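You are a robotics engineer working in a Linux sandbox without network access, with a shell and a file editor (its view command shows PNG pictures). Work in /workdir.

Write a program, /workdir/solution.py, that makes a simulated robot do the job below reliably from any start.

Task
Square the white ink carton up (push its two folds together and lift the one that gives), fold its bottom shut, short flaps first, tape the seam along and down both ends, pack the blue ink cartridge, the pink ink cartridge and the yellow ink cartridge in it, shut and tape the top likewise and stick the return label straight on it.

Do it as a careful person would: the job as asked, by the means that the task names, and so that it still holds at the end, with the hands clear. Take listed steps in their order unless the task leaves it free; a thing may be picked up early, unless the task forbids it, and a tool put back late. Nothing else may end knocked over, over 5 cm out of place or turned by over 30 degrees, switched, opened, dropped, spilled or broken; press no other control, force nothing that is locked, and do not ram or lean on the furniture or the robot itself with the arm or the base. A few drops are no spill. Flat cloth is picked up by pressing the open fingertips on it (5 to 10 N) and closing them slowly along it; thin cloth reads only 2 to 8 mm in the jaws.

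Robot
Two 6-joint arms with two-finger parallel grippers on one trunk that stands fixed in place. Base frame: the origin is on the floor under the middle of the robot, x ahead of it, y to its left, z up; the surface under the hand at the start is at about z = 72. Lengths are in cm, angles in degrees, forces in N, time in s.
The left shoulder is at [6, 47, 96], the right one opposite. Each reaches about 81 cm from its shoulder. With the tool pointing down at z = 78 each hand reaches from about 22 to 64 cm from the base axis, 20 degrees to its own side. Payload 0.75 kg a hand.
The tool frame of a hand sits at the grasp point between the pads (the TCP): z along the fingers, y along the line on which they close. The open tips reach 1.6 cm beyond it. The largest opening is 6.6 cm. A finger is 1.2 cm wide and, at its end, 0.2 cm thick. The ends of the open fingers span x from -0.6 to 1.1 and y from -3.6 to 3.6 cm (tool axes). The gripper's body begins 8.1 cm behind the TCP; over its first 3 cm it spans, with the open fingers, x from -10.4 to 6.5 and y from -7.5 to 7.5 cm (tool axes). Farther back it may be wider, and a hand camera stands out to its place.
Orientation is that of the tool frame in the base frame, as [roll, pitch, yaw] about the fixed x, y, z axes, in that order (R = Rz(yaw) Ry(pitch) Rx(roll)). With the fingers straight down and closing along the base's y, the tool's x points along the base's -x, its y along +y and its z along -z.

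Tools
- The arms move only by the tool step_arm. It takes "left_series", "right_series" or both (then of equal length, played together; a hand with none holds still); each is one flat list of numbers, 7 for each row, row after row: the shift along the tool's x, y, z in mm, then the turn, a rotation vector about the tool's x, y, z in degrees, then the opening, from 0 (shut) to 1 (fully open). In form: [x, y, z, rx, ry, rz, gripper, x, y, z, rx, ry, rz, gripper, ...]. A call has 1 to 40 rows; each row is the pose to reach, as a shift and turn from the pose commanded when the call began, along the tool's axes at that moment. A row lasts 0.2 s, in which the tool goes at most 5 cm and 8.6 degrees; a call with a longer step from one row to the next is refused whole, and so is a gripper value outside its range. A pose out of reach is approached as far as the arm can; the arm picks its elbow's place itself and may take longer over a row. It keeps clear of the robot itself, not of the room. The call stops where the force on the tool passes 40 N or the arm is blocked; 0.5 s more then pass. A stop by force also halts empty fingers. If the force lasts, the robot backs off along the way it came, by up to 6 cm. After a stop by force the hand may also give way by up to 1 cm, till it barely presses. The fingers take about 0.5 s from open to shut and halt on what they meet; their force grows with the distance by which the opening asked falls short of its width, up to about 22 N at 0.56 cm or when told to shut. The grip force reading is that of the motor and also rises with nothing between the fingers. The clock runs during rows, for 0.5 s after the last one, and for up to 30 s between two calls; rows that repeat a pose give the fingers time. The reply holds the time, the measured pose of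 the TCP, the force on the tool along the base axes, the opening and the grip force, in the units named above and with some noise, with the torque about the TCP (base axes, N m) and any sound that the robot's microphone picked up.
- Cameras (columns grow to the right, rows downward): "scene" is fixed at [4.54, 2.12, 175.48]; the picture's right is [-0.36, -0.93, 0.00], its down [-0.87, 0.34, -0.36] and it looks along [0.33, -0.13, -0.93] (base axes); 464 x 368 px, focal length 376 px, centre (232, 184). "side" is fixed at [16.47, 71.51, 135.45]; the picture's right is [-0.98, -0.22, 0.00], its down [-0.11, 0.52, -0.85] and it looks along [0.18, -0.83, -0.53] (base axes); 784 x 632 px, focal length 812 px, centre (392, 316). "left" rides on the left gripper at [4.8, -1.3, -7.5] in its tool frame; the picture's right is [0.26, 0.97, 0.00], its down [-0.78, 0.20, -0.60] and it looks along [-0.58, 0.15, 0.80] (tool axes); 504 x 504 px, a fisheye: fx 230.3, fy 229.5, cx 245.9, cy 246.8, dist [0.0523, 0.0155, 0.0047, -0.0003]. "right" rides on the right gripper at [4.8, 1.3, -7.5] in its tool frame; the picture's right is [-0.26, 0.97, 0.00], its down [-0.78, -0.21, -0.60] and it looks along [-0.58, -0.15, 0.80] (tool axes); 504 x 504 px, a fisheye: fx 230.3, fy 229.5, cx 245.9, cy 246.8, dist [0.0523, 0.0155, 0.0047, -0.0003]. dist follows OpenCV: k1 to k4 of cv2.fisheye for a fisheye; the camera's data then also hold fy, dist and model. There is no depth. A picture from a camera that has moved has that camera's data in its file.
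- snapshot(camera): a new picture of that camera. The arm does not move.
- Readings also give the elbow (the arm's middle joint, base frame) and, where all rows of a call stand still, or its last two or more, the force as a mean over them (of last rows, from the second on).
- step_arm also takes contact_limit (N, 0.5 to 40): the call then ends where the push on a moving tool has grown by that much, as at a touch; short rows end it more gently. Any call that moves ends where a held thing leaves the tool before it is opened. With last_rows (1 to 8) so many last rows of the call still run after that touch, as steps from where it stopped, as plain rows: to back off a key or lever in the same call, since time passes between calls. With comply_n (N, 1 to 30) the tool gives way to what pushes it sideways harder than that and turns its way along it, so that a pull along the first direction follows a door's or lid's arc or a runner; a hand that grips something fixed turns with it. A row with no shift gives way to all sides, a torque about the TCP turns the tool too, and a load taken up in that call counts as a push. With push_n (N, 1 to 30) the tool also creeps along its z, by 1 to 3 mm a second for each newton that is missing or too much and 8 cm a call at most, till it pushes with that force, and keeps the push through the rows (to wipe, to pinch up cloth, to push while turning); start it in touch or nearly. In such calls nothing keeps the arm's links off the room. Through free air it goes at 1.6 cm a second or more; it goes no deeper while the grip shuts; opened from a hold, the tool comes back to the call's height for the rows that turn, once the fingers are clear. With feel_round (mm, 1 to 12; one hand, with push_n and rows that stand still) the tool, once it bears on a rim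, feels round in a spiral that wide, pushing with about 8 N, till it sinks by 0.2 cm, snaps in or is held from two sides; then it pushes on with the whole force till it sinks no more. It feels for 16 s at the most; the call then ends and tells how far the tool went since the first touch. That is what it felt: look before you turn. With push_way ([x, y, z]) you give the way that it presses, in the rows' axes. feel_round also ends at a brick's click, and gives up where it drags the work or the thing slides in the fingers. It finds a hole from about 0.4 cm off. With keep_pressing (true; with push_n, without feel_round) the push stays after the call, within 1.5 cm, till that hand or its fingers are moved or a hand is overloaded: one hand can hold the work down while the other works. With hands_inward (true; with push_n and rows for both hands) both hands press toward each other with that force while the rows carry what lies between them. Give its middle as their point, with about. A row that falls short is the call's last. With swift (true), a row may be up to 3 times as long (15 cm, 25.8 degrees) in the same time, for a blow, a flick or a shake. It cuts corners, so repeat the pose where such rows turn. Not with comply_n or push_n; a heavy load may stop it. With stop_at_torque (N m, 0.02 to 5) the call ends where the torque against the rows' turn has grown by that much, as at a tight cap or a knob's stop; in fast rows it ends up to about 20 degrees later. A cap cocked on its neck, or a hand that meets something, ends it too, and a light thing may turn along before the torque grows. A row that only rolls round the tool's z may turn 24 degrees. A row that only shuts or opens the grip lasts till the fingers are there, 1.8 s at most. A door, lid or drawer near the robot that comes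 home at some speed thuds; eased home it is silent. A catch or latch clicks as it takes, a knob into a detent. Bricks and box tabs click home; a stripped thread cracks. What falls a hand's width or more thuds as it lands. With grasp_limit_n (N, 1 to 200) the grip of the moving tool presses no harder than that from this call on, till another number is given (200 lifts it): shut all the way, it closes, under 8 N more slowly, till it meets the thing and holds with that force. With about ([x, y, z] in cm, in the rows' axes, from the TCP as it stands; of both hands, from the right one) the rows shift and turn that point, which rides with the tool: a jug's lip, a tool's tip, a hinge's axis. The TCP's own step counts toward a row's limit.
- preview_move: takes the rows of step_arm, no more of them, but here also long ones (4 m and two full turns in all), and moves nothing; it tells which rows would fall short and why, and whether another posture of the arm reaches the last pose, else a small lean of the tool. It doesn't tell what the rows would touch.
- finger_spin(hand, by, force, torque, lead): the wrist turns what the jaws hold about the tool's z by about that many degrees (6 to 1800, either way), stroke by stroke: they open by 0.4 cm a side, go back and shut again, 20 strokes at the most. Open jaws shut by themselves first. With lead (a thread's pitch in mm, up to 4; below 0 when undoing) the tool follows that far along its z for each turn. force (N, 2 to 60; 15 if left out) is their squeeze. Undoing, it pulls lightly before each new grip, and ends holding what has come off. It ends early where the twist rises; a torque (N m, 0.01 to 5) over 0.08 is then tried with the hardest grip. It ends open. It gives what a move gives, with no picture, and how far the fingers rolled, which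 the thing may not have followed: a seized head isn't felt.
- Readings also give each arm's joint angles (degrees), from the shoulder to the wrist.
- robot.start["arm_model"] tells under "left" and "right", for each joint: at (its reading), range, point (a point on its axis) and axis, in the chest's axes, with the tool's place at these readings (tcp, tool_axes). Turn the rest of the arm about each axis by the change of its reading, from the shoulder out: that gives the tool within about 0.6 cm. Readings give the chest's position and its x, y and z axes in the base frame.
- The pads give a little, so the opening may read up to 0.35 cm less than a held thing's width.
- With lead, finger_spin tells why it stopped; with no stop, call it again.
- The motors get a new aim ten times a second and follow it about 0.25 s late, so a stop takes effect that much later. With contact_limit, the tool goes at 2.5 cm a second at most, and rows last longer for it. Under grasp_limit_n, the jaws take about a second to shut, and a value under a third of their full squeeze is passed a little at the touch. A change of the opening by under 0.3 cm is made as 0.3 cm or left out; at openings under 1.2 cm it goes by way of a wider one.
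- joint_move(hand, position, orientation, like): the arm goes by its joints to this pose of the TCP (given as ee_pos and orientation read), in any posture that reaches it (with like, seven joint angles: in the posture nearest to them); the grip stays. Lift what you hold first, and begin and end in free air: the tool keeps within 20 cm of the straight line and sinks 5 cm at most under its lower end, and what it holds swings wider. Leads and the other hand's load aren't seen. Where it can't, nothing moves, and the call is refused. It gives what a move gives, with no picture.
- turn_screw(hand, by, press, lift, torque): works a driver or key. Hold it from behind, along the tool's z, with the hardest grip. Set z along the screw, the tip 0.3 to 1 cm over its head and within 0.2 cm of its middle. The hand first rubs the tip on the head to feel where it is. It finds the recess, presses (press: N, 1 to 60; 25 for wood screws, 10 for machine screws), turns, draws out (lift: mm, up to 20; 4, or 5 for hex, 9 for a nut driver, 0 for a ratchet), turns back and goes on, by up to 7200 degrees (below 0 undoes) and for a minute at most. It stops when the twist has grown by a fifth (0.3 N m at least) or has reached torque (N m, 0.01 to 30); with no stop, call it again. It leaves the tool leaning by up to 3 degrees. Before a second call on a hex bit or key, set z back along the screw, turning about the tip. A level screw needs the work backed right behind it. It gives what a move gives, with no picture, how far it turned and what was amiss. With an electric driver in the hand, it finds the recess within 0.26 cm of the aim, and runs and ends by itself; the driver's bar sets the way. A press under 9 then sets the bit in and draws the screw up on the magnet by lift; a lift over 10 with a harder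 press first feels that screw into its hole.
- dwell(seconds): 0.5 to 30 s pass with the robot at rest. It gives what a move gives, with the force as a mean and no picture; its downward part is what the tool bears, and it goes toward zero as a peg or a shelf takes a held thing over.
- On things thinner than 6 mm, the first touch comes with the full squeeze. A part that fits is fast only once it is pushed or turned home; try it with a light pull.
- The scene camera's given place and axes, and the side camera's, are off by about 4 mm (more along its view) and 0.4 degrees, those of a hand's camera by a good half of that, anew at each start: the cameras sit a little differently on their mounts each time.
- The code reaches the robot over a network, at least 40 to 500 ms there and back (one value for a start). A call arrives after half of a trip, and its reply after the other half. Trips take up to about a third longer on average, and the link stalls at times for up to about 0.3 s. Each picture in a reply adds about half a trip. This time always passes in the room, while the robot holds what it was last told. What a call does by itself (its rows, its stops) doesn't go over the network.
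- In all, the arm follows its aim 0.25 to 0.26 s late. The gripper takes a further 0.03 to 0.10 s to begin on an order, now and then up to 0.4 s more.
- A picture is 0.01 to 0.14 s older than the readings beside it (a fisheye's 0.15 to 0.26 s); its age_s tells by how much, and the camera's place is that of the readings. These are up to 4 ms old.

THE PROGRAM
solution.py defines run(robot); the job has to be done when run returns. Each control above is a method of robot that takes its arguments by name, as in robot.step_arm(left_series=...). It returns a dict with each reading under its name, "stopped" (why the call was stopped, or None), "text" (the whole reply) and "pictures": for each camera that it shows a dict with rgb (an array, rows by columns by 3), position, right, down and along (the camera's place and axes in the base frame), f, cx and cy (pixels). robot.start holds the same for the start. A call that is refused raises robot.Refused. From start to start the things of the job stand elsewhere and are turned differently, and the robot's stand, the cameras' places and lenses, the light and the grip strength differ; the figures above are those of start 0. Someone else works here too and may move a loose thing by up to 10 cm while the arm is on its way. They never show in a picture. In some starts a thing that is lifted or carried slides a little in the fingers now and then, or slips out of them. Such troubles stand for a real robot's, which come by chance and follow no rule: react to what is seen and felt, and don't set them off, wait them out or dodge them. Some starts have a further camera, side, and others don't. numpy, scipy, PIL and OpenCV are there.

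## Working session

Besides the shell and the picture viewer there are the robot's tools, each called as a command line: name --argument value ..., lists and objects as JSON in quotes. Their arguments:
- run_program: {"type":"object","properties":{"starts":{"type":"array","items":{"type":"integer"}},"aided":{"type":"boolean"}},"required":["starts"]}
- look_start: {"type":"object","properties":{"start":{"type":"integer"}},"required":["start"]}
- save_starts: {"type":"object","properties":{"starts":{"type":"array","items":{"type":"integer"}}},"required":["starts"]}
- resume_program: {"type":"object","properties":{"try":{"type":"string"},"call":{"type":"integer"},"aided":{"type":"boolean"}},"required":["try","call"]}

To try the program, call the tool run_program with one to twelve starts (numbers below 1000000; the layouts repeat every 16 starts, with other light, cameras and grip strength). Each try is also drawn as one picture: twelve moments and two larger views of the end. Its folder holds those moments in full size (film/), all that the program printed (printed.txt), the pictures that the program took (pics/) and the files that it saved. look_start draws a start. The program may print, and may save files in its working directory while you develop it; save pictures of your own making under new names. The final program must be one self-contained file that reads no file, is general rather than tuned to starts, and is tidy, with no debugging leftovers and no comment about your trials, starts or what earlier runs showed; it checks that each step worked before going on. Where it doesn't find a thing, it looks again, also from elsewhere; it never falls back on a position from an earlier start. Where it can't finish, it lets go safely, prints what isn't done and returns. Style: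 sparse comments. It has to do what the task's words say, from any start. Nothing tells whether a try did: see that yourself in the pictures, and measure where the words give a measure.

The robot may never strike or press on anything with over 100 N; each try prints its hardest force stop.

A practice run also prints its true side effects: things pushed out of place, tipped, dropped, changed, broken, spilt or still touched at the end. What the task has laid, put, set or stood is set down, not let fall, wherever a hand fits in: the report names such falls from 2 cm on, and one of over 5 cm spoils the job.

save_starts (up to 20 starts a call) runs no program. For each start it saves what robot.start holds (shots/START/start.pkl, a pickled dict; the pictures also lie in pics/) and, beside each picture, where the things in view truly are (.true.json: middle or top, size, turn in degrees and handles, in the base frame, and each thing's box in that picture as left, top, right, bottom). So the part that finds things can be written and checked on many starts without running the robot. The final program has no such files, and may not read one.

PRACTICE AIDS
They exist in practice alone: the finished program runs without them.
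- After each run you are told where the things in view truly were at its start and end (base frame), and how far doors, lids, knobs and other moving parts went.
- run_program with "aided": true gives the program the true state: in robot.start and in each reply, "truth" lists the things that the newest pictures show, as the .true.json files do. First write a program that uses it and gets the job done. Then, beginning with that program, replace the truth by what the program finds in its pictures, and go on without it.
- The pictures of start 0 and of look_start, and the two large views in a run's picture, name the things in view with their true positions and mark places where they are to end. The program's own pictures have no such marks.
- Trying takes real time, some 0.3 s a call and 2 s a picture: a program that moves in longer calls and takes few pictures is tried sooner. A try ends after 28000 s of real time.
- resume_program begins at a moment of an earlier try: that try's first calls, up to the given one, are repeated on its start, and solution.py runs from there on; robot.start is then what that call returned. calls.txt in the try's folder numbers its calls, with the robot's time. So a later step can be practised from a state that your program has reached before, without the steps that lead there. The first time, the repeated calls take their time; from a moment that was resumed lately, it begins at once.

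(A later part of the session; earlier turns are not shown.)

run_program --starts '[0,1,3,6,7,9,10,12]' --aided true

```text
start 0: the program ran to its end; ended at 929 s after 403 calls; force stops 0; side effects: ink carton back top is still touched; picture: runs/082_start0/film.png
truly, at the start (base frame, cm): white ink carton middle [37.8, 0.0, 72.2], turned -90.0 degrees; blue ink cartridge middle [24.3, -34.0, 74.6], turned 3.0 degrees; white ink carton inside top [33.3, 0.0, 79.8], turned -90.0 degrees; pink ink cartridge middle [45.3, -34.6, 74.6], turned -123.0 degrees; yellow ink cartridge middle [35.0, -33.7, 74.6], turned 21.0 degrees; return label middle [45.3, 25.5, 79.5], turned -90.0 degrees; white ink carton left wall middle [37.8, 3.5, 72.8], turned to 2.0 degrees (shut 90.0, open 0.0); white ink carton left bottom flap middle [29.3, 3.5, 72.8], turned to 0.0 degrees (shut 90.0, open 0.0); white ink carton front bottom flap middle [28.9, 0.0, 72.2], turned to 0.0 degrees (shut 90.0, open 0.0); white ink carton left top flap middle [46.3, 3.5, 72.8], turned to 0.0 degrees (shut 90.0, open 0.0); blue tape gun middle [41.2, -47.3, 74.9], turned -2.0 degrees; white ink carton front top flap middle [46.7, 0.0, 72.2], turned to 0.0 degrees (shut 90.0, open 0.0); white ink carton right bottom flap middle [29.3, -18.5, 72.4], turned to -0.0 degrees (shut 90.0, open 0.0); white ink carton back wall middle [37.8, -15.0, 73.1], turned to 178.0 degrees (shut 90.0, open 0.0); white ink carton back bottom flap middle [28.9, -15.0, 73.1], turned to 0.0 degrees (shut 90.0, open 0.0); label feeder middle [47.9, 25.5, 75.7], turned -90.0 degrees
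truly, at the end (base frame, cm): white ink carton middle [55.6, -8.7, 77.2], turned -101.0 degrees; blue ink cartridge middle [24.3, -34.0, 74.6], turned 3.0 degrees; pink ink cartridge middle [45.3, -34.6, 74.6], turned -123.0 degrees; yellow ink cartridge middle [35.0, -33.7, 74.6], turned 21.0 degrees; return label middle [45.3, 25.5, 79.5], turned -90.0 degrees; white ink carton right top flap middle [45.9, -18.5, 85.7], turned to 0.2 degrees (shut 90.0, open 0.0); white ink carton left top flap middle [50.2, 3.4, 85.7], turned to 0.0 degrees (shut 90.0, open 0.0); white ink carton right wall middle [45.8, -18.6, 77.2], turned to 87.4 degrees (shut 90.0, open 0.0); white ink carton back top flap middle [40.9, -6.5, 86.1], turned to 7.1 degrees (shut 90.0, open 0.0); white ink carton back wall middle [40.4, -6.4, 77.2], turned to 92.6 degrees (shut 90.0, open 0.0); white ink carton left wall middle [50.2, 3.4, 77.2], turned to 87.4 degrees (shut 90.0, open 0.0); white ink carton right bottom flap middle [46.4, -14.8, 72.7], turned to 91.4 degrees (shut 90.0, open 0.0); white ink carton back bottom flap middle [44.2, -7.2, 72.2], turned to 90.2 degrees (shut 90.0, open 0.0); white ink carton left bottom flap middle [49.6, -0.4, 73.0], turned to 96.4 degrees (shut 90.0, open 0.0); label feeder middle [47.9, 25.5, 75.7], turned -90.0 degrees; white ink carton front top flap middle [55.7, -8.8, 86.1], turned to -0.8 degrees (shut 90.0, open 0.0)
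truly, parts that move: white ink carton left wall turns from 90 (shut) to 0 (open) degrees: 2 at the start, 2 to 134 on the way, 87.4 at the end; white ink carton left bottom flap turns from 90 (shut) to 0 (open) degrees: 0 at the start, 0 to 165.7 on the way, 96.4 at the end; white ink carton front bottom flap turns from 90 (shut) to 0 (open) degrees: 0 at the start, -2.1 to 90.5 on the way, 90.1 at the end; white ink carton left top flap turns from 90 (shut) to 0 (open) degrees: 0 at the start, 0 to 0 on the way, 0 at the end; white ink carton front top flap turns from 90 (shut) to 0 (open) degrees: 0 at the start, -2.9 to 2.7 on the way, -0.8 at the end; white ink carton right bottom flap turns from 90 (shut) to 0 (open) degrees: -0 at the start, -0.2 to 154.3 on the way, 91.4 at the end; white ink carton back wall turns from 90 (shut) to 0 (open) degrees: 178 at the start, 46 to 178 on the way, 92.6 at the end; white ink carton back bottom flap turns from 90 (shut) to 0 (open) degrees: 0 at the start, -1.7 to 90.6 on the way, 90.2 at the end

start 1: the program ran to its end; ended at 1234 s after 494 calls; force stops 1, the hardest at 40 N; side effects: none; picture: runs/082_start1/film.png
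truly, at the start (base frame, cm): blue ink cartridge middle [34.6, -33.9, 74.6], turned -19.0 degrees; white ink carton inside top [35.4, 3.7, 79.8], turned -88.0 degrees; pink ink cartridge middle [41.3, -33.9, 74.6], turned 9.0 degrees; yellow ink cartridge middle [54.3, -31.0, 74.6], turned 166.0 degrees; return label middle [67.1, 24.5, 79.5], turned -88.0 degrees; white ink carton left bottom flap middle [31.3, 7.1, 72.8], turned to 0.0 degrees (shut 90.0, open 0.0); white ink carton left wall middle [39.8, 7.3, 72.8], turned to 2.0 degrees (shut 90.0, open 0.0); white ink carton front bottom flap middle [31.0, 3.6, 72.2], turned to 0.0 degrees (shut 90.0, open 0.0); white ink carton left top flap middle [48.3, 7.5, 72.8], turned to 0.0 degrees (shut 90.0, open 0.0); white ink carton back bottom flap middle [31.4, -11.4, 73.1], turned to 0.0 degrees (shut 90.0, open 0.0); white ink carton back wall middle [40.3, -11.2, 73.1], turned to 178.0 degrees (shut 90.0, open 0.0); white ink carton front top flap middle [48.7, 4.0, 72.2], turned to 0.0 degrees (shut 90.0, open 0.0); white ink carton back top flap middle [49.2, -10.9, 73.1], turned to 0.0 degrees (shut 90.0, open 0.0)
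truly, at the end (base frame, cm): white ink carton middle [38.8, -14.2, 84.6], turned -31.0 degrees; blue ink cartridge middle [34.6, -33.9, 74.6], turned -19.0 degrees; white ink carton inside top [42.8, -7.7, 89.1], turned -31.0 degrees; pink ink cartridge middle [41.3, -33.9, 74.6], turned 9.0 degrees; yellow ink cartridge middle [54.3, -31.0, 74.6], turned 166.0 degrees; return label middle [67.1, 24.5, 79.5], turned -88.0 degrees; blue tape gun middle [64.1, -44.2, 74.9], turned 11.0 degrees; white ink carton back bottom flap middle [45.3, -4.7, 89.7], turned to 90.3 degrees (shut 90.0, open 0.0); white ink carton left bottom flap middle [36.6, -4.1, 88.7], turned to 99.5 degrees (shut 90.0, open 0.0); white ink carton front bottom flap middle [40.8, -11.0, 89.7], turned to 90.3 degrees (shut 90.0, open 0.0); white ink carton back wall middle [47.3, -1.4, 84.6], turned to 92.4 degrees (shut 90.0, open 0.0); white ink carton right bottom flap middle [49.4, -11.5, 89.2], turned to 91.0 degrees (shut 90.0, open 0.0); white ink carton left wall middle [33.5, -2.0, 84.6], turned to 87.6 degrees (shut 90.0, open 0.0); white ink carton right wall middle [52.6, -13.6, 84.6], turned to 87.6 degrees (shut 90.0, open 0.0); white ink carton back top flap middle [47.1, -1.8, 75.8], turned to 6.6 degrees (shut 90.0, open 0.0); white ink carton left top flap middle [33.5, -2.0, 76.1], turned to 0.0 degrees (shut 90.0, open 0.0)
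truly, parts that move: white ink carton left bottom flap turns from 90 (shut) to 0 (open) degrees: 0 at the start, 0 to 166 on the way, 99.5 at the end; white ink carton left wall turns from 90 (shut) to 0 (open) degrees: 2 at the start, 2 to 132.3 on the way, 87.6 at the end; white ink carton front bottom flap turns from 90 (shut) to 0 (open) degrees: 0 at the start, -1.9 to 90.4 on the way, 90.3 at the end; white ink carton left top flap turns from 90 (shut) to 0 (open) degrees: 0 at the start, 0 to 0 on the way, 0 at the end; white ink carton back bottom flap turns from 90 (shut) to 0 (open) degrees: 0 at the start, -1.8 to 90.4 on the way, 90.3 at the end; white ink carton back wall turns from 90 (shut) to 0 (open) degrees: 178 at the start, 47.7 to 178 on the way, 92.4 at the end; white ink carton front top flap turns from 90 (shut) to 0 (open) degrees: 0 at the start, -2.2 to 1.5 on the way, 0 at the end; white ink carton back top flap turns from 90 (shut) to 0 (open) degrees: 0 at the start, 0 to 17.2 on the way, 6.6 at the end

start 3: the program ran to its end; ended at 1216 s after 448 calls; force stops 2, the hardest at 40 N; side effects: none; picture: runs/082_start3/film.png
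truly, at the start (base frame, cm): white ink carton middle [47.5, 3.5, 72.2], turned -103.0 degrees; blue ink cartridge middle [29.3, -34.0, 74.6], turned 3.0 degrees; white ink carton inside top [43.1, 4.5, 79.8], turned -103.0 degrees; pink ink cartridge middle [36.0, -34.0, 74.6], turned -2.0 degrees; yellow ink cartridge middle [45.2, -32.6, 74.6], turned -74.0 degrees; return label middle [50.3, 25.5, 79.5], turned -90.0 degrees; white ink carton left bottom flap middle [40.0, 8.8, 72.8], turned to 0.0 degrees (shut 90.0, open 0.0); white ink carton front bottom flap middle [38.8, 5.4, 72.2], turned to 0.0 degrees (shut 90.0, open 0.0); white ink carton left wall middle [48.3, 6.9, 72.8], turned to 2.0 degrees (shut 90.0, open 0.0); white ink carton left top flap middle [56.5, 5.1, 72.8], turned to 0.0 degrees (shut 90.0, open 0.0); white ink carton front top flap middle [56.2, 1.5, 72.2], turned to 0.0 degrees (shut 90.0, open 0.0); white ink carton back bottom flap middle [35.6, -9.2, 73.1], turned to 0.0 degrees (shut 90.0, open 0.0); label feeder middle [52.9, 25.5, 75.7], turned -90.0 degrees; white ink carton back wall middle [44.2, -11.1, 73.1], turned to 178.0 degrees (shut 90.0, open 0.0); white ink carton right bottom flap middle [35.2, -12.7, 72.4], turned to -0.0 degrees (shut 90.0, open 0.0); blue tape gun middle [46.2, -47.3, 74.9], turned -2.0 degrees
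truly, at the end (base frame, cm): white ink carton middle [50.0, -8.0, 77.2], turned -119.0 degrees; blue ink cartridge middle [29.3, -34.0, 74.6], turned 3.0 degrees; white ink carton inside top [43.3, -4.3, 72.8], turned -119.0 degrees; pink ink cartridge middle [36.0, -34.0, 74.6], turned -2.0 degrees; yellow ink cartridge middle [45.2, -32.6, 74.6], turned -74.0 degrees; return label middle [50.3, 25.5, 79.5], turned -90.0 degrees; white ink carton left top flap middle [48.5, 5.2, 85.7], turned to 1.5 degrees (shut 90.0, open 0.0); white ink carton right top flap middle [37.8, -14.3, 85.7], turned to 1.5 degrees (shut 90.0, open 0.0); white ink carton left wall middle [48.5, 5.3, 77.2], turned to 87.4 degrees (shut 90.0, open 0.0); white ink carton back top flap middle [36.7, -1.4, 86.1], turned to 7.7 degrees (shut 90.0, open 0.0); white ink carton right wall middle [37.7, -14.4, 77.2], turned to 87.4 degrees (shut 90.0, open 0.0); label feeder middle [52.9, 25.5, 75.7], turned -90.0 degrees; white ink carton left bottom flap middle [46.8, 1.9, 72.9], turned to 95.4 degrees (shut 90.0, open 0.0); white ink carton back wall middle [36.2, -1.1, 77.2], turned to 92.6 degrees (shut 90.0, open 0.0); white ink carton front top flap middle [50.0, -8.0, 86.1], turned to -0.5 degrees (shut 90.0, open 0.0); white ink carton right bottom flap middle [39.4, -10.9, 72.7], turned to 91.4 degrees (shut 90.0, open 0.0)
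truly, parts that move: white ink carton left bottom flap turns from 90 (shut) to 0 (open) degrees: 0 at the start, -0.4 to 162.5 on the way, 95.4 at the end; white ink carton front bottom flap turns from 90 (shut) to 0 (open) degrees: 0 at the start, -2.5 to 90.5 on the way, 90.3 at the end; white ink carton left wall turns from 90 (shut) to 0 (open) degrees: 2 at the start, 2 to 134.1 on the way, 87.4 at the end; white ink carton left top flap turns from 90 (shut) to 0 (open) degrees: 0 at the start, 0 to 2.6 on the way, 1.5 at the end; white ink carton front top flap turns from 90 (shut) to 0 (open) degrees: 0 at the start, -3.2 to 1.4 on the way, -0.5 at the end; white ink carton back bottom flap turns from 90 (shut) to 0 (open) degrees: 0 at the start, -1.9 to 90.4 on the way, 90.3 at the end; white ink carton back wall turns from 90 (shut) to 0 (open) degrees: 178 at the start, 45.9 to 178 on the way, 92.6 at the end; white ink carton right bottom flap turns from 90 (shut) to 0 (open) degrees: -0 at the start, -0.7 to 152 on the way, 91.4 at the end

start 6: the program ran to its end; ended at 436 s after 195 calls; force stops 2, the hardest at 40 N; side effects: none; picture: runs/082_start6/film.png
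truly, at the start (base frame, cm): blue ink cartridge middle [24.3, -34.0, 74.6], turned 3.0 degrees; white ink carton inside top [33.3, 0.0, 79.8], turned -90.0 degrees; pink ink cartridge middle [31.0, -34.0, 74.6], turned -2.0 degrees; yellow ink cartridge middle [38.6, -34.5, 74.6], turned 69.0 degrees; return label middle [45.3, 25.5, 79.5], turned -90.0 degrees; white ink carton left wall middle [37.8, 3.5, 72.8], turned to 2.0 degrees (shut 90.0, open 0.0); white ink carton left bottom flap middle [29.3, 3.5, 72.8], turned to 0.0 degrees (shut 90.0, open 0.0); white ink carton front bottom flap middle [28.9, 0.0, 72.2], turned to 0.0 degrees (shut 90.0, open 0.0); white ink carton left top flap middle [46.3, 3.5, 72.8], turned to 0.0 degrees (shut 90.0, open 0.0); white ink carton front top flap middle [46.7, 0.0, 72.2], turned to 0.0 degrees (shut 90.0, open 0.0); white ink carton back wall middle [37.8, -15.0, 73.1], turned to 178.0 degrees (shut 90.0, open 0.0); white ink carton back bottom flap middle [28.9, -15.0, 73.1], turned to 0.0 degrees (shut 90.0, open 0.0); blue tape gun middle [41.2, -47.3, 74.9], turned -2.0 degrees; white ink carton back top flap middle [46.7, -15.0, 73.1], turned to 0.0 degrees (shut 90.0, open 0.0); white ink carton right wall middle [37.8, -18.5, 72.4], turned to 2.0 degrees (shut 90.0, open 0.0); white ink carton right bottom flap middle [29.3, -18.5, 72.4], turned to -0.0 degrees (shut 90.0, open 0.0)
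truly, at the end (base frame, cm): white ink carton middle [38.2, -8.7, 84.6], turned -45.0 degrees; blue ink cartridge middle [24.3, -34.0, 74.6], turned 3.0 degrees; white ink carton inside top [43.7, -3.3, 89.1], turned -45.0 degrees; pink ink cartridge middle [31.0, -34.0, 74.6], turned -2.0 degrees; yellow ink cartridge middle [38.6, -34.5, 74.6], turned 69.0 degrees; return label middle [45.3, 25.5, 79.5], turned -90.0 degrees; blue tape gun middle [41.2, -47.3, 74.9], turned -2.0 degrees
truly, parts that move: white ink carton left wall turns from 90 (shut) to 0 (open) degrees: 2 at the start, 2 to 132.4 on the way, 88.1 at the end; white ink carton left bottom flap turns from 90 (shut) to 0 (open) degrees: 0 at the start, 0 to 163.6 on the way, 97.6 at the end; white ink carton front bottom flap turns from 90 (shut) to 0 (open) degrees: 0 at the start, -2 to 7.5 on the way, 1.4 at the end; white ink carton left top flap turns from 90 (shut) to 0 (open) degrees: 0 at the start, -0.1 to 2.6 on the way, 1.3 at the end; white ink carton front top flap turns from 90 (shut) to 0 (open) degrees: 0 at the start, -5.8 to 5.9 on the way, 1 at the end; white ink carton back wall turns from 90 (shut) to 0 (open) degrees: 178 at the start, 47.6 to 178 on the way, 91.9 at the end; white ink carton back bottom flap turns from 90 (shut) to 0 (open) degrees: 0 at the start, -5.5 to 7.8 on the way, 1.5 at the end; white ink carton back top flap turns from 90 (shut) to 0 (open) degrees: 0 at the start, -48.7 to 11.1 on the way, 2.4 at the end

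start 7: the program ran to its end; ended at 895 s after 407 calls; force stops 0; side effects: none; picture: runs/082_start7/film.png
truly, at the start (base frame, cm): blue ink cartridge middle [34.8, -34.0, 74.6], turned -20.0 degrees; white ink carton inside top [39.5, -0.9, 79.8], turned -90.0 degrees; pink ink cartridge middle [46.1, -33.4, 74.6], turned 16.0 degrees; yellow ink cartridge middle [56.0, -33.6, 74.6], turned 62.0 degrees; return label middle [65.3, 24.1, 79.5], turned -57.0 degrees; white ink carton left bottom flap middle [35.5, 2.6, 72.8], turned to 0.0 degrees (shut 90.0, open 0.0); white ink carton front bottom flap middle [35.1, -0.9, 72.2], turned to 0.0 degrees (shut 90.0, open 0.0); white ink carton left wall middle [44.0, 2.5, 72.8], turned to 2.0 degrees (shut 90.0, open 0.0); white ink carton right wall middle [43.8, -19.5, 72.4], turned to 2.0 degrees (shut 90.0, open 0.0); white ink carton back wall middle [43.8, -16.0, 73.1], turned to 178.0 degrees (shut 90.0, open 0.0); white ink carton right bottom flap middle [35.3, -19.4, 72.4], turned to -0.0 degrees (shut 90.0, open 0.0); white ink carton back bottom flap middle [34.9, -15.9, 73.1], turned to 0.0 degrees (shut 90.0, open 0.0); white ink carton left top flap middle [52.5, 2.5, 72.8], turned to 0.0 degrees (shut 90.0, open 0.0); white ink carton right top flap middle [52.3, -19.5, 72.4], turned to -0.0 degrees (shut 90.0, open 0.0); white ink carton back top flap middle [52.7, -16.0, 73.1], turned to 0.0 degrees (shut 90.0, open 0.0); white ink carton front top flap middle [52.8, -1.0, 72.2], turned to 0.0 degrees (shut 90.0, open 0.0)
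truly, at the end (base frame, cm): white ink carton middle [37.1, -14.1, 84.6], turned -36.0 degrees; blue ink cartridge middle [34.8, -34.0, 74.6], turned -20.0 degrees; white ink carton inside top [41.6, -7.9, 89.1], turned -36.0 degrees; pink ink cartridge middle [46.1, -33.4, 74.6], turned 16.0 degrees; yellow ink cartridge middle [56.0, -33.6, 74.6], turned 62.0 degrees; return label middle [65.3, 24.1, 79.5], turned -57.0 degrees; white ink carton left bottom flap middle [35.7, -3.9, 88.8], turned to 97.3 degrees (shut 90.0, open 0.0); white ink carton right wall middle [50.9, -14.6, 84.6], turned to 87.4 degrees (shut 90.0, open 0.0); white ink carton left wall middle [32.8, -1.6, 84.6], turned to 87.4 degrees (shut 90.0, open 0.0); white ink carton right bottom flap middle [47.9, -12.3, 89.3], turned to 90.9 degrees (shut 90.0, open 0.0); white ink carton back bottom flap middle [44.8, -4.5, 92.1], turned to 52.1 degrees (shut 90.0, open 0.0); white ink carton back wall middle [46.6, -2.0, 84.6], turned to 92.6 degrees (shut 90.0, open 0.0); white ink carton right top flap middle [50.9, -14.6, 76.2], turned to 1.3 degrees (shut 90.0, open 0.0); white ink carton front bottom flap middle [38.9, -11.7, 92.0], turned to 53.2 degrees (shut 90.0, open 0.0); white ink carton left top flap middle [32.8, -1.6, 76.2], turned to 0.0 degrees (shut 90.0, open 0.0); white ink carton front top flap middle [37.1, -14.1, 75.8], turned to 0.8 degrees (shut 90.0, open 0.0)
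truly, parts that move: white ink carton left bottom flap turns from 90 (shut) to 0 (open) degrees: 0 at the start, -2.2 to 163.5 on the way, 97.3 at the end; white ink carton front bottom flap turns from 90 (shut) to 0 (open) degrees: 0 at the start, -2.1 to 90.4 on the way, 53.2 at the end; white ink carton left wall turns from 90 (shut) to 0 (open) degrees: 2 at the start, 2 to 130.8 on the way, 87.4 at the end; white ink carton right wall turns from 90 (shut) to 0 (open) degrees: 2 at the start, 2 to 130.8 on the way, 87.4 at the end; white ink carton back wall turns from 90 (shut) to 0 (open) degrees: 178 at the start, 49.2 to 178 on the way, 92.6 at the end; white ink carton right bottom flap turns from 90 (shut) to 0 (open) degrees: -0 at the start, -1.5 to 151.7 on the way, 90.9 at the end; white ink carton back bottom flap turns from 90 (shut) to 0 (open) degrees: 0 at the start, -1.5 to 90.4 on the way, 52.1 at the end; white ink carton left top flap turns from 90 (shut) to 0 (open) degrees: 0 at the start, 0 to 0 on the way, 0 at the end

start 9: the program ran to its end; ended at 930 s after 425 calls; force stops 0; side effects: none; picture: runs/082_start9/film.png
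truly, at the start (base frame, cm): white ink carton middle [46.0, 0.5, 72.2], turned -110.0 degrees; blue ink cartridge middle [36.4, -32.3, 74.6], turned 18.0 degrees; white ink carton inside top [41.8, 2.0, 79.8], turned -110.0 degrees; pink ink cartridge middle [63.5, -29.2, 74.6], turned -27.0 degrees; yellow ink cartridge middle [44.2, -31.6, 74.6], turned 2.0 degrees; return label middle [59.1, 26.6, 79.5], turned -58.0 degrees; white ink carton left bottom flap middle [39.2, 6.7, 72.8], turned to 0.0 degrees (shut 90.0, open 0.0); white ink carton front bottom flap middle [37.7, 3.5, 72.2], turned to 0.0 degrees (shut 90.0, open 0.0); white ink carton left wall middle [47.2, 3.8, 72.8], turned to 2.0 degrees (shut 90.0, open 0.0); white ink carton back wall middle [41.0, -13.6, 73.1], turned to 178.0 degrees (shut 90.0, open 0.0); white ink carton back top flap middle [49.3, -16.6, 73.1], turned to 0.0 degrees (shut 90.0, open 0.0); white ink carton back bottom flap middle [32.6, -10.6, 73.1], turned to 0.0 degrees (shut 90.0, open 0.0); white ink carton left top flap middle [55.2, 1.0, 72.8], turned to 0.0 degrees (shut 90.0, open 0.0); white ink carton front top flap middle [54.4, -2.5, 72.2], turned to 0.0 degrees (shut 90.0, open 0.0); blue tape gun middle [62.7, -45.0, 74.9], turned -3.0 degrees; label feeder middle [61.3, 28.0, 75.7], turned -58.0 degrees
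truly, at the end (base frame, cm): white ink carton middle [41.9, -15.5, 84.6], turned -23.0 degrees; blue ink cartridge middle [36.4, -32.3, 74.6], turned 18.0 degrees; white ink carton inside top [44.9, -8.5, 89.1], turned -23.0 degrees; pink ink cartridge middle [63.5, -29.2, 74.6], turned -27.0 degrees; yellow ink cartridge middle [44.2, -31.6, 74.6], turned 2.0 degrees; return label middle [59.1, 26.6, 79.5], turned -58.0 degrees; white ink carton back bottom flap middle [47.0, -5.2, 89.7], turned to 90.3 degrees (shut 90.0, open 0.0); white ink carton left bottom flap middle [38.4, -5.8, 88.8], turned to 97.2 degrees (shut 90.0, open 0.0); white ink carton front bottom flap middle [43.4, -12.0, 89.7], turned to 90.1 degrees (shut 90.0, open 0.0); white ink carton back wall middle [48.5, -1.7, 84.6], turned to 92.4 degrees (shut 90.0, open 0.0); white ink carton left wall middle [34.9, -4.2, 84.6], turned to 87.6 degrees (shut 90.0, open 0.0); white ink carton right bottom flap middle [52.0, -11.4, 89.3], turned to 90.0 degrees (shut 90.0, open 0.0); blue tape gun middle [63.4, -45.5, 74.9], turned -13.0 degrees; white ink carton right wall middle [55.5, -13.1, 84.6], turned to 87.6 degrees (shut 90.0, open 0.0); white ink carton back top flap middle [48.3, -2.1, 75.8], turned to 6.9 degrees (shut 90.0, open 0.0); white ink carton left top flap middle [34.9, -4.2, 76.1], turned to 0.0 degrees (shut 90.0, open 0.0)
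truly, parts that move: white ink carton left bottom flap turns from 90 (shut) to 0 (open) degrees: 0 at the start, -0.2 to 163.9 on the way, 97.2 at the end; white ink carton front bottom flap turns from 90 (shut) to 0 (open) degrees: 0 at the start, -2 to 90.3 on the way, 90.1 at the end; white ink carton left wall turns from 90 (shut) to 0 (open) degrees: 2 at the start, 2 to 133.6 on the way, 87.6 at the end; white ink carton back wall turns from 90 (shut) to 0 (open) degrees: 178 at the start, 46.4 to 178 on the way, 92.4 at the end; white ink carton back top flap turns from 90 (shut) to 0 (open) degrees: 0 at the start, 0 to 17.6 on the way, 6.9 at the end; white ink carton back bottom flap turns from 90 (shut) to 0 (open) degrees: 0 at the start, -2 to 90.4 on the way, 90.3 at the end; white ink carton left top flap turns from 90 (shut) to 0 (open) degrees: 0 at the start, 0 to 0 on the way, 0 at the end; white ink carton front top flap turns from 90 (shut) to 0 (open) degrees: 0 at the start, -1.9 to 2.6 on the way, -1.3 at the end

start 10: the program ran to its end; ended at 483 s after 181 calls; force stops 0; side effects: none; picture: runs/082_start10/film.png
truly, at the start (base frame, cm): blue ink cartridge middle [33.6, -36.6, 74.6], turned 2.0 degrees; white ink carton inside top [35.8, 8.3, 79.8], turned -84.0 degrees; pink ink cartridge middle [57.6, -37.4, 74.6], turned -176.0 degrees; yellow ink cartridge middle [42.9, -32.7, 74.6], turned -174.0 degrees; return label middle [57.2, 30.0, 79.5], turned -119.0 degrees; white ink carton left wall middle [39.8, 12.3, 72.8], turned to 2.0 degrees (shut 90.0, open 0.0); white ink carton left top flap middle [48.3, 13.2, 72.8], turned to 0.0 degrees (shut 90.0, open 0.0); white ink carton front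 top flap middle [49.0, 9.8, 72.2], turned to 0.0 degrees (shut 90.0, open 0.0); white ink carton left bottom flap middle [31.4, 11.3, 72.8], turned to 0.0 degrees (shut 90.0, open 0.0); white ink carton front bottom flap middle [31.4, 7.8, 72.2], turned to 0.0 degrees (shut 90.0, open 0.0); white ink carton back wall middle [41.9, -6.1, 73.1], turned to 178.0 degrees (shut 90.0, open 0.0); white ink carton back top flap middle [50.7, -5.1, 73.1], turned to 0.0 degrees (shut 90.0, open 0.0); white ink carton back bottom flap middle [33.0, -7.1, 73.1], turned to 0.0 degrees (shut 90.0, open 0.0); white ink carton right wall middle [42.3, -9.6, 72.4], turned to 2.0 degrees (shut 90.0, open 0.0); white ink carton right top flap middle [50.7, -8.7, 72.4], turned to -0.0 degrees (shut 90.0, open 0.0); white ink carton right bottom flap middle [33.8, -10.6, 72.4], turned to -0.0 degrees (shut 90.0, open 0.0)
truly, at the end (base frame, cm): white ink carton middle [36.9, 3.1, 84.6], turned -140.0 degrees; blue ink cartridge middle [36.9, -10.4, 74.6], turned 26.0 degrees; white ink carton inside top [41.8, -2.7, 89.1], turned -140.0 degrees; pink ink cartridge middle [57.6, -37.4, 74.6], turned -176.0 degrees; yellow ink cartridge middle [42.8, -32.7, 74.6], turned -174.0 degrees; return label middle [57.2, 30.0, 79.5], turned -119.0 degrees; white ink carton right bottom flap middle [33.8, -9.6, 93.0], turned to 13.6 degrees (shut 90.0, open 0.0); white ink carton front bottom flap middle [36.9, 3.2, 93.5], turned to -0.5 degrees (shut 90.0, open 0.0); white ink carton back bottom flap middle [46.3, -9.1, 93.5], turned to -0.7 degrees (shut 90.0, open 0.0); white ink carton right wall middle [33.1, -10.2, 84.6], turned to 87.6 degrees (shut 90.0, open 0.0); white ink carton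 left bottom flap middle [47.2, 1.9, 88.8], turned to 97.3 degrees (shut 90.0, open 0.0); white ink carton back wall middle [46.3, -9.0, 84.6], turned to 92.4 degrees (shut 90.0, open 0.0); white ink carton right top flap middle [33.0, -10.2, 76.2], turned to -1.0 degrees (shut 90.0, open 0.0); white ink carton left wall middle [50.2, 4.2, 84.6], turned to 87.6 degrees (shut 90.0, open 0.0); white ink carton front top flap middle [36.9, 3.1, 75.8], turned to 1.1 degrees (shut 90.0, open 0.0); white ink carton back top flap middle [46.3, -9.0, 75.8], turned to 0.4 degrees (shut 90.0, open 0.0)
truly, parts that move: white ink carton left wall turns from 90 (shut) to 0 (open) degrees: 2 at the start, 2 to 134 on the way, 87.6 at the end; white ink carton left top flap turns from 90 (shut) to 0 (open) degrees: 0 at the start, 0 to 1.2 on the way, 1.2 at the end; white ink carton front top flap turns from 90 (shut) to 0 (open) degrees: 0 at the start, -0.8 to 1.3 on the way, 1.1 at the end; white ink carton left bottom flap turns from 90 (shut) to 0 (open) degrees: 0 at the start, -0.5 to 162.8 on the way, 97.3 at the end; white ink carton front bottom flap turns from 90 (shut) to 0 (open) degrees: 0 at the start, -2.1 to 0.4 on the way, -0.5 at the end; white ink carton back wall turns from 90 (shut) to 0 (open) degrees: 178 at the start, 46 to 178 on the way, 92.4 at the end; white ink carton back top flap turns from 90 (shut) to 0 (open) degrees: 0 at the start, 0 to 1.1 on the way, 0.4 at the end; white ink carton back bottom flap turns from 90 (shut) to 0 (open) degrees: 0 at the start, -2 to 0 on the way, -0.7 at the end

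start 12: the program ran to its end; ended at 781 s after 355 calls; force stops 0; side effects: none; picture: runs/082_start12/film.png
truly, at the start (base frame, cm): white ink carton middle [37.8, 0.0, 72.2], turned -90.0 degrees; blue ink cartridge middle [24.3, -34.0, 74.6], turned 3.0 degrees; white ink carton inside top [33.3, 0.0, 79.8], turned -90.0 degrees; pink ink cartridge middle [31.0, -34.0, 74.6], turned -2.0 degrees; yellow ink cartridge middle [46.9, -36.2, 74.6], turned 78.0 degrees; return label middle [45.3, 25.5, 79.5], turned -90.0 degrees; white ink carton left wall middle [37.8, 3.5, 72.8], turned to 2.0 degrees (shut 90.0, open 0.0); white ink carton left bottom flap middle [29.3, 3.5, 72.8], turned to 0.0 degrees (shut 90.0, open 0.0); white ink carton front bottom flap middle [28.9, 0.0, 72.2], turned to 0.0 degrees (shut 90.0, open 0.0); white ink carton left top flap middle [46.3, 3.5, 72.8], turned to 0.0 degrees (shut 90.0, open 0.0); white ink carton front top flap middle [46.7, 0.0, 72.2], turned to 0.0 degrees (shut 90.0, open 0.0); white ink carton back wall middle [37.8, -15.0, 73.1], turned to 178.0 degrees (shut 90.0, open 0.0); white ink carton back bottom flap middle [28.9, -15.0, 73.1], turned to 0.0 degrees (shut 90.0, open 0.0); blue tape gun middle [41.2, -47.3, 74.9], turned -2.0 degrees; white ink carton back top flap middle [46.7, -15.0, 73.1], turned to 0.0 degrees (shut 90.0, open 0.0); label feeder middle [47.9, 25.5, 75.7], turned -90.0 degrees
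truly, at the end (base frame, cm): white ink carton middle [46.8, -9.8, 77.2], turned -116.0 degrees; blue ink cartridge middle [24.3, -34.0, 74.6], turned 3.0 degrees; white ink carton inside top [39.9, -6.4, 72.8], turned -116.0 degrees; pink ink cartridge middle [31.0, -34.0, 74.6], turned -2.0 degrees; yellow ink cartridge middle [46.9, -36.2, 74.6], turned 78.0 degrees; return label middle [45.3, 25.5, 79.5], turned -90.0 degrees; white ink carton left top flap middle [44.6, 3.3, 85.7], turned to 0.1 degrees (shut 90.0, open 0.0); white ink carton right top flap middle [34.8, -16.8, 85.7], turned to 0.0 degrees (shut 90.0, open 0.0); white ink carton left wall middle [44.6, 3.3, 77.2], turned to 87.4 degrees (shut 90.0, open 0.0); white ink carton back top flap middle [32.7, -3.7, 86.1], turned to 0.4 degrees (shut 90.0, open 0.0); white ink carton right wall middle [34.8, -16.8, 77.2], turned to 87.4 degrees (shut 90.0, open 0.0); label feeder middle [47.9, 25.5, 75.7], turned -90.0 degrees; white ink carton left bottom flap middle [43.1, -0.2, 72.6], turned to 90.1 degrees (shut 90.0, open 0.0); white ink carton front top flap middle [46.7, -9.8, 86.1], turned to 0.3 degrees (shut 90.0, open 0.0); white ink carton back wall middle [32.7, -3.7, 77.2], turned to 92.6 degrees (shut 90.0, open 0.0); white ink carton right bottom flap middle [36.4, -13.3, 72.6], turned to 90.0 degrees (shut 90.0, open 0.0)
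truly, parts that move: white ink carton left wall turns from 90 (shut) to 0 (open) degrees: 2 at the start, 2 to 131.8 on the way, 87.4 at the end; white ink carton left bottom flap turns from 90 (shut) to 0 (open) degrees: 0 at the start, -0.1 to 157.8 on the way, 90.1 at the end; white ink carton front bottom flap turns from 90 (shut) to 0 (open) degrees: 0 at the start, -2 to 90.3 on the way, 90.1 at the end; white ink carton left top flap turns from 90 (shut) to 0 (open) degrees: 0 at the start, -0.1 to 0.1 on the way, 0.1 at the end; white ink carton front top flap turns from 90 (shut) to 0 (open) degrees: 0 at the start, -2 to 1.4 on the way, 0.3 at the end; white ink carton back wall turns from 90 (shut) to 0 (open) degrees: 178 at the start, 48.2 to 178 on the way, 92.6 at the end; white ink carton back bottom flap turns from 90 (shut) to 0 (open) degrees: 0 at the start, -1.9 to 90.3 on the way, 90.3 at the end; white ink carton back top flap turns from 90 (shut) to 0 (open) degrees: 0 at the start, 0 to 4.1 on the way, 0.4 at the end
```

```bash
cd /workdir; for s in 0 1 3 6 7 9 10 12; do echo "== $s"; grep -E "^####|^Again|^FAILED|!!|^ck after" runs/082_start$s/out.txt | grep -vE "held thing left|^#### [012]" | cut -c1-130 | awk '{k=$0; gsub(/[0-9.]+/,"",k); if (k==p) n++; else { if (n) print "   (+" n ")"; n=0; print } p=k}' | head -24; done
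```

```text
== 0
ck after 0 28 t 56 real 108
   (+2)
#### 3 tape its bottom
  !! 201 ['right hand out of reach, approached as far as the arm can: row 30 (row 30: the arm is stretched; short by 1.2 cm and 3.
ck after 3 343 t 802 real 1672
#### 4 turn it over
  !! limits left [-29.5  -30.    11.23 -47.43  85.   -64.03] [ 12.    78.25 112.     0.   122.79   0.  ]
  !! near platform right -2.1
  !! 366 ["right hand out of reach, approached as far as the arm can: row 38 (row 38: the arm would meet the robot's body; short b
  !! limits left [-29.5   65.85  11.23 -47.43 118.46 -64.03] [-24.75  78.25  22.77 -42.   122.79 -56.7 ]
  !! near platform right -2.1
  !! 367 ["right hand out of reach, approached as far as the arm can: row 2 (row 2: the arm would meet the robot's body; short by 
  !! limits left [-32.88  66.55  11.23 -48.8  118.58 -66.7 ] [-25.98  78.22  20.64 -42.41 121.71 -58.58]
  !! near platform right -0.4
  !! 369 ["right hand out of reach, approached as far as the arm can: row 3 (row 3: the arm would meet the robot's body; short by 
  !! limits left [-32.88  73.39  11.23 -48.8  120.25 -66.7 ] [-28.16  78.22  11.23 -45.39 121.14 -63.6 ]
  !! near platform right -0.4
  !! 370 ["right hand out of reach, approached as far as the arm can: row 1 (row 1: the arm would meet the robot's body; short by 
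  !! limits left [-33.94  27.34  11.23 -89.06  42.85 -64.65] [-28.26  75.23 113.26 -44.18 120.53 -50.79]
  !! limits right [  20.06   12.55  111.76 -281.37   29.82  -33.87] [  73.22   28.09  141.34 -103.75   51.69   50.51]
  !! near platform right 0.1
  !! 371 ['right hand out of reach, approached as far as the arm can: row 12 (row 12: joint 4 at its end (1 is at the shoulder); s
  !! limits right [  20.06   13.04  110.4  -288.16   29.1     6.76] [  43.24   20.19  139.49 -193.28   54.05   61.74]
  !! 373 ['right hand out of reach, approached as far as the arm can: row 1 (row 1: joint 4 at its end (1 is at the shoulder); sho
== 1
ck after 0 28 t 62 real 111
   (+2)
#### 3 tape its bottom
  !! 200 ['right hand out of reach, approached as far as the arm can: row 32 (row 32: the arm is stretched; short by 0.4 cm and 1.
Again: the tape does not run.
   (+1)
  !! 443 ['stopped in row 9 (right hand): the force on the tool passed its limit at 40 N (the readings are from after the stop); t
FAILED it does not work out
== 3
ck after 0 28 t 64 real 129
  !! 80 ['stopped in row 4 (left hand): the force on the tool passed its limit at 40 N (the readings are from after the stop); the
ck after 1 129 t 348 real 618
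   (+1)
#### 3 tape its bottom
  !! 259 ['stopped in row 8 (right hand): the force on the tool passed its limit at 40 N (the readings are from after the stop); t
Again: the tape does not run.
ck after 3 401 t 1086 real 2151
#### 4 turn it over
  !! no route right 0.21754512840182372
  !! limits left [-31.44 -30.    11.23 -43.4   85.   -57.02] [ 12.    78.25 112.     0.   128.58   0.  ]
  !! near platform right -2.1
  !! 424 ['left hand out of reach, approached as far as the arm can: row 33 (row 33: joint 2, 5 at its end (1 is at the shoulder);
  !! limits left [-34.38  70.74  11.23 -45.01 125.55 -59.69] [-28.43  78.22  18.23 -40.39 127.86 -53.06]
  !! near platform right -1.4
  !! 426 ['left hand out of reach, approached as far as the arm can: row 5 (row 5: joint 2 at its end (1 is at the shoulder); shor
  !! limits left [-34.38  76.65  11.23 -45.01 126.55 -59.69] [-32.07  78.22  11.23 -43.73 126.92 -58.19]
  !! near platform right -1.4
  !! 427 ["right hand out of reach, approached as far as the arm can: row 1 (row 1: the arm would meet the robot's body; short by 
  !! limits left [-33.63  32.9   11.23 -74.95  52.83 -59.17] [-28.51  77.71 102.12 -42.28 126.55 -54.03]
  !! limits right [  23.04   14.6   119.06 -266.36   27.94  -45.05] [ 81.72  23.84 138.09 -78.05  54.22  43.56]
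  !! near platform right -1.4
  !! 428 ['right hand out of reach, approached as far as the arm can: row 16 (row 16: joint 4 at its end (1 is at the shoulder); s
  !! limits right [  23.04   12.12  121.74 -277.39   27.43    7.48] [  45.07   14.93  137.56 -193.04   43.83   58.77]
== 6
  !! not found blue cartridge scene False 0.0
  !! not found blue cartridge scene True 0.49255756
  !! not found blue cartridge left False 0.0
  !! not found blue cartridge left True 0.0
  !! not found blue cartridge right False 0.0
ck after 0 33 t 58 real 133
   (+1)
  !! 173 ['stopped in row 7 (right hand): the force on the tool passed its limit at 40 N (the readings are from after the stop); t
   (+1)
Again: an arm did not get where it should.
   (+2)
FAILED it does not work out
== 7
ck after 0 28 t 48 real 103
   (+2)
#### 3 tape its bottom
Again: the gun is not in the hand.
  !! 319 ['stopped in row 7 (right hand): the arm was blocked; the commanded pose is now the measured one']
   (+3)
  !! 349 ["right hand out of reach, approached as far as the arm can: row 1 (row 1: the arm can't take that pose from this posture
Again: the tape does not run.
  !! 394 ['right hand out of reach, approached as far as the arm can: row 2 (row 2: the arm is stretched; short by 0.8 cm and 0.0 
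FAILED it does not work out
== 9
ck after 0 28 t 54 real 99
   (+2)
#### 3 tape its bottom
  !! 233 ['stopped in row 8 (right hand): the arm was blocked; the commanded pose is now the measured one']
   (+2)
Again: the tape does not run.
   (+1)
FAILED it does not work out
== 10
ck after 0 28 t 57 real 120
   (+1)
  !! not found carton scene False -0.0056731068
  !! not found carton scene True 0.49338016
  !! not found carton left False -4.024683e-06
  !! not found carton left True -6.110246e-14
Again: the carton has moved.
   (+1)
  !! confirm carton not seen 0.47
Again: the carton has moved.
FAILED it does not work out
== 12
ck after 0 28 t 49 real 100
   (+2)
#### 3 tape its bottom
ck after 3 303 t 667 real 1333
#### 4 turn it over
  !! limits left [-30.52 -30.    11.23 -47.75  85.   -64.64] [ 12.    78.23 112.     0.   122.26   0.  ]
  !! near platform right -2.1
  !! 331 ['left hand out of reach, approached as far as the arm can: row 34 (row 34: joint 2 at its end (1 is at the shoulder); sh
  !! limits left [-34.06  75.79  11.23 -49.14 119.62 -67.4 ] [-29.56  78.2   13.5  -46.68 121.72 -63.18]
  !! near platform right -1.5
  !! 333 ["right hand out of reach, approached as far as the arm can: row 1 (row 1: the arm would meet the robot's body; short by 
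  !! limits left [-34.06  77.13  11.23 -49.14 119.62 -67.4 ] [-30.33  78.2   11.23 -47.51 121.72 -64.72]
  !! near platform right -1.4
  !! 334 ["right hand out of reach, approached as far as the arm can: row 1 (row 1: the arm would meet the robot's body; short by 
  !! limits left [-33.91  27.29  11.23 -89.13  42.83 -65.97] [-29.37  77.64 113.35 -45.78 120.67 -50.72]
  !! limits right [  19.99   10.66  111.74 -281.45   30.71  -32.59] [ 79.53  28.1  144.89 -94.19  51.76  50.5 ]
  !! near platform right -1.4
  !! 335 ["right hand out of reach, approached as far as the arm can: row 9 (row 9: the arm would meet the robot's body; short by 
  !! limits right [  19.99    9.06  110.39 -288.22   27.18  -12.47] [  57.14   20.2   144.89 -151.92   54.14   61.72]
  !! 337 ['right hand out of reach, approached as far as the arm can: row 4 (row 4: joint 4 at its end (1 is at the shoulder); sho
  !! limits right [  14.61    9.06   79.4  -298.54   27.18 -132.01] [  41.68   50.02  141.32 -201.74  100.53   21.6 ]
  !! 340 ['right hand out of reach, approached as far as the arm can: row 1 (row 1: joint 4 at its end (1 is at the shoulder); sho
  !! limits right [  20.07    9.61   96.25 -302.49   16.77   15.91] [  38.65   44.55  140.25 -210.92   63.57  224.9 ]
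  !! 343 ['right hand out of reach, approached as far as the arm can: row 4 (row 4: joint 4 at its end (1 is at the shoulder); sho
```

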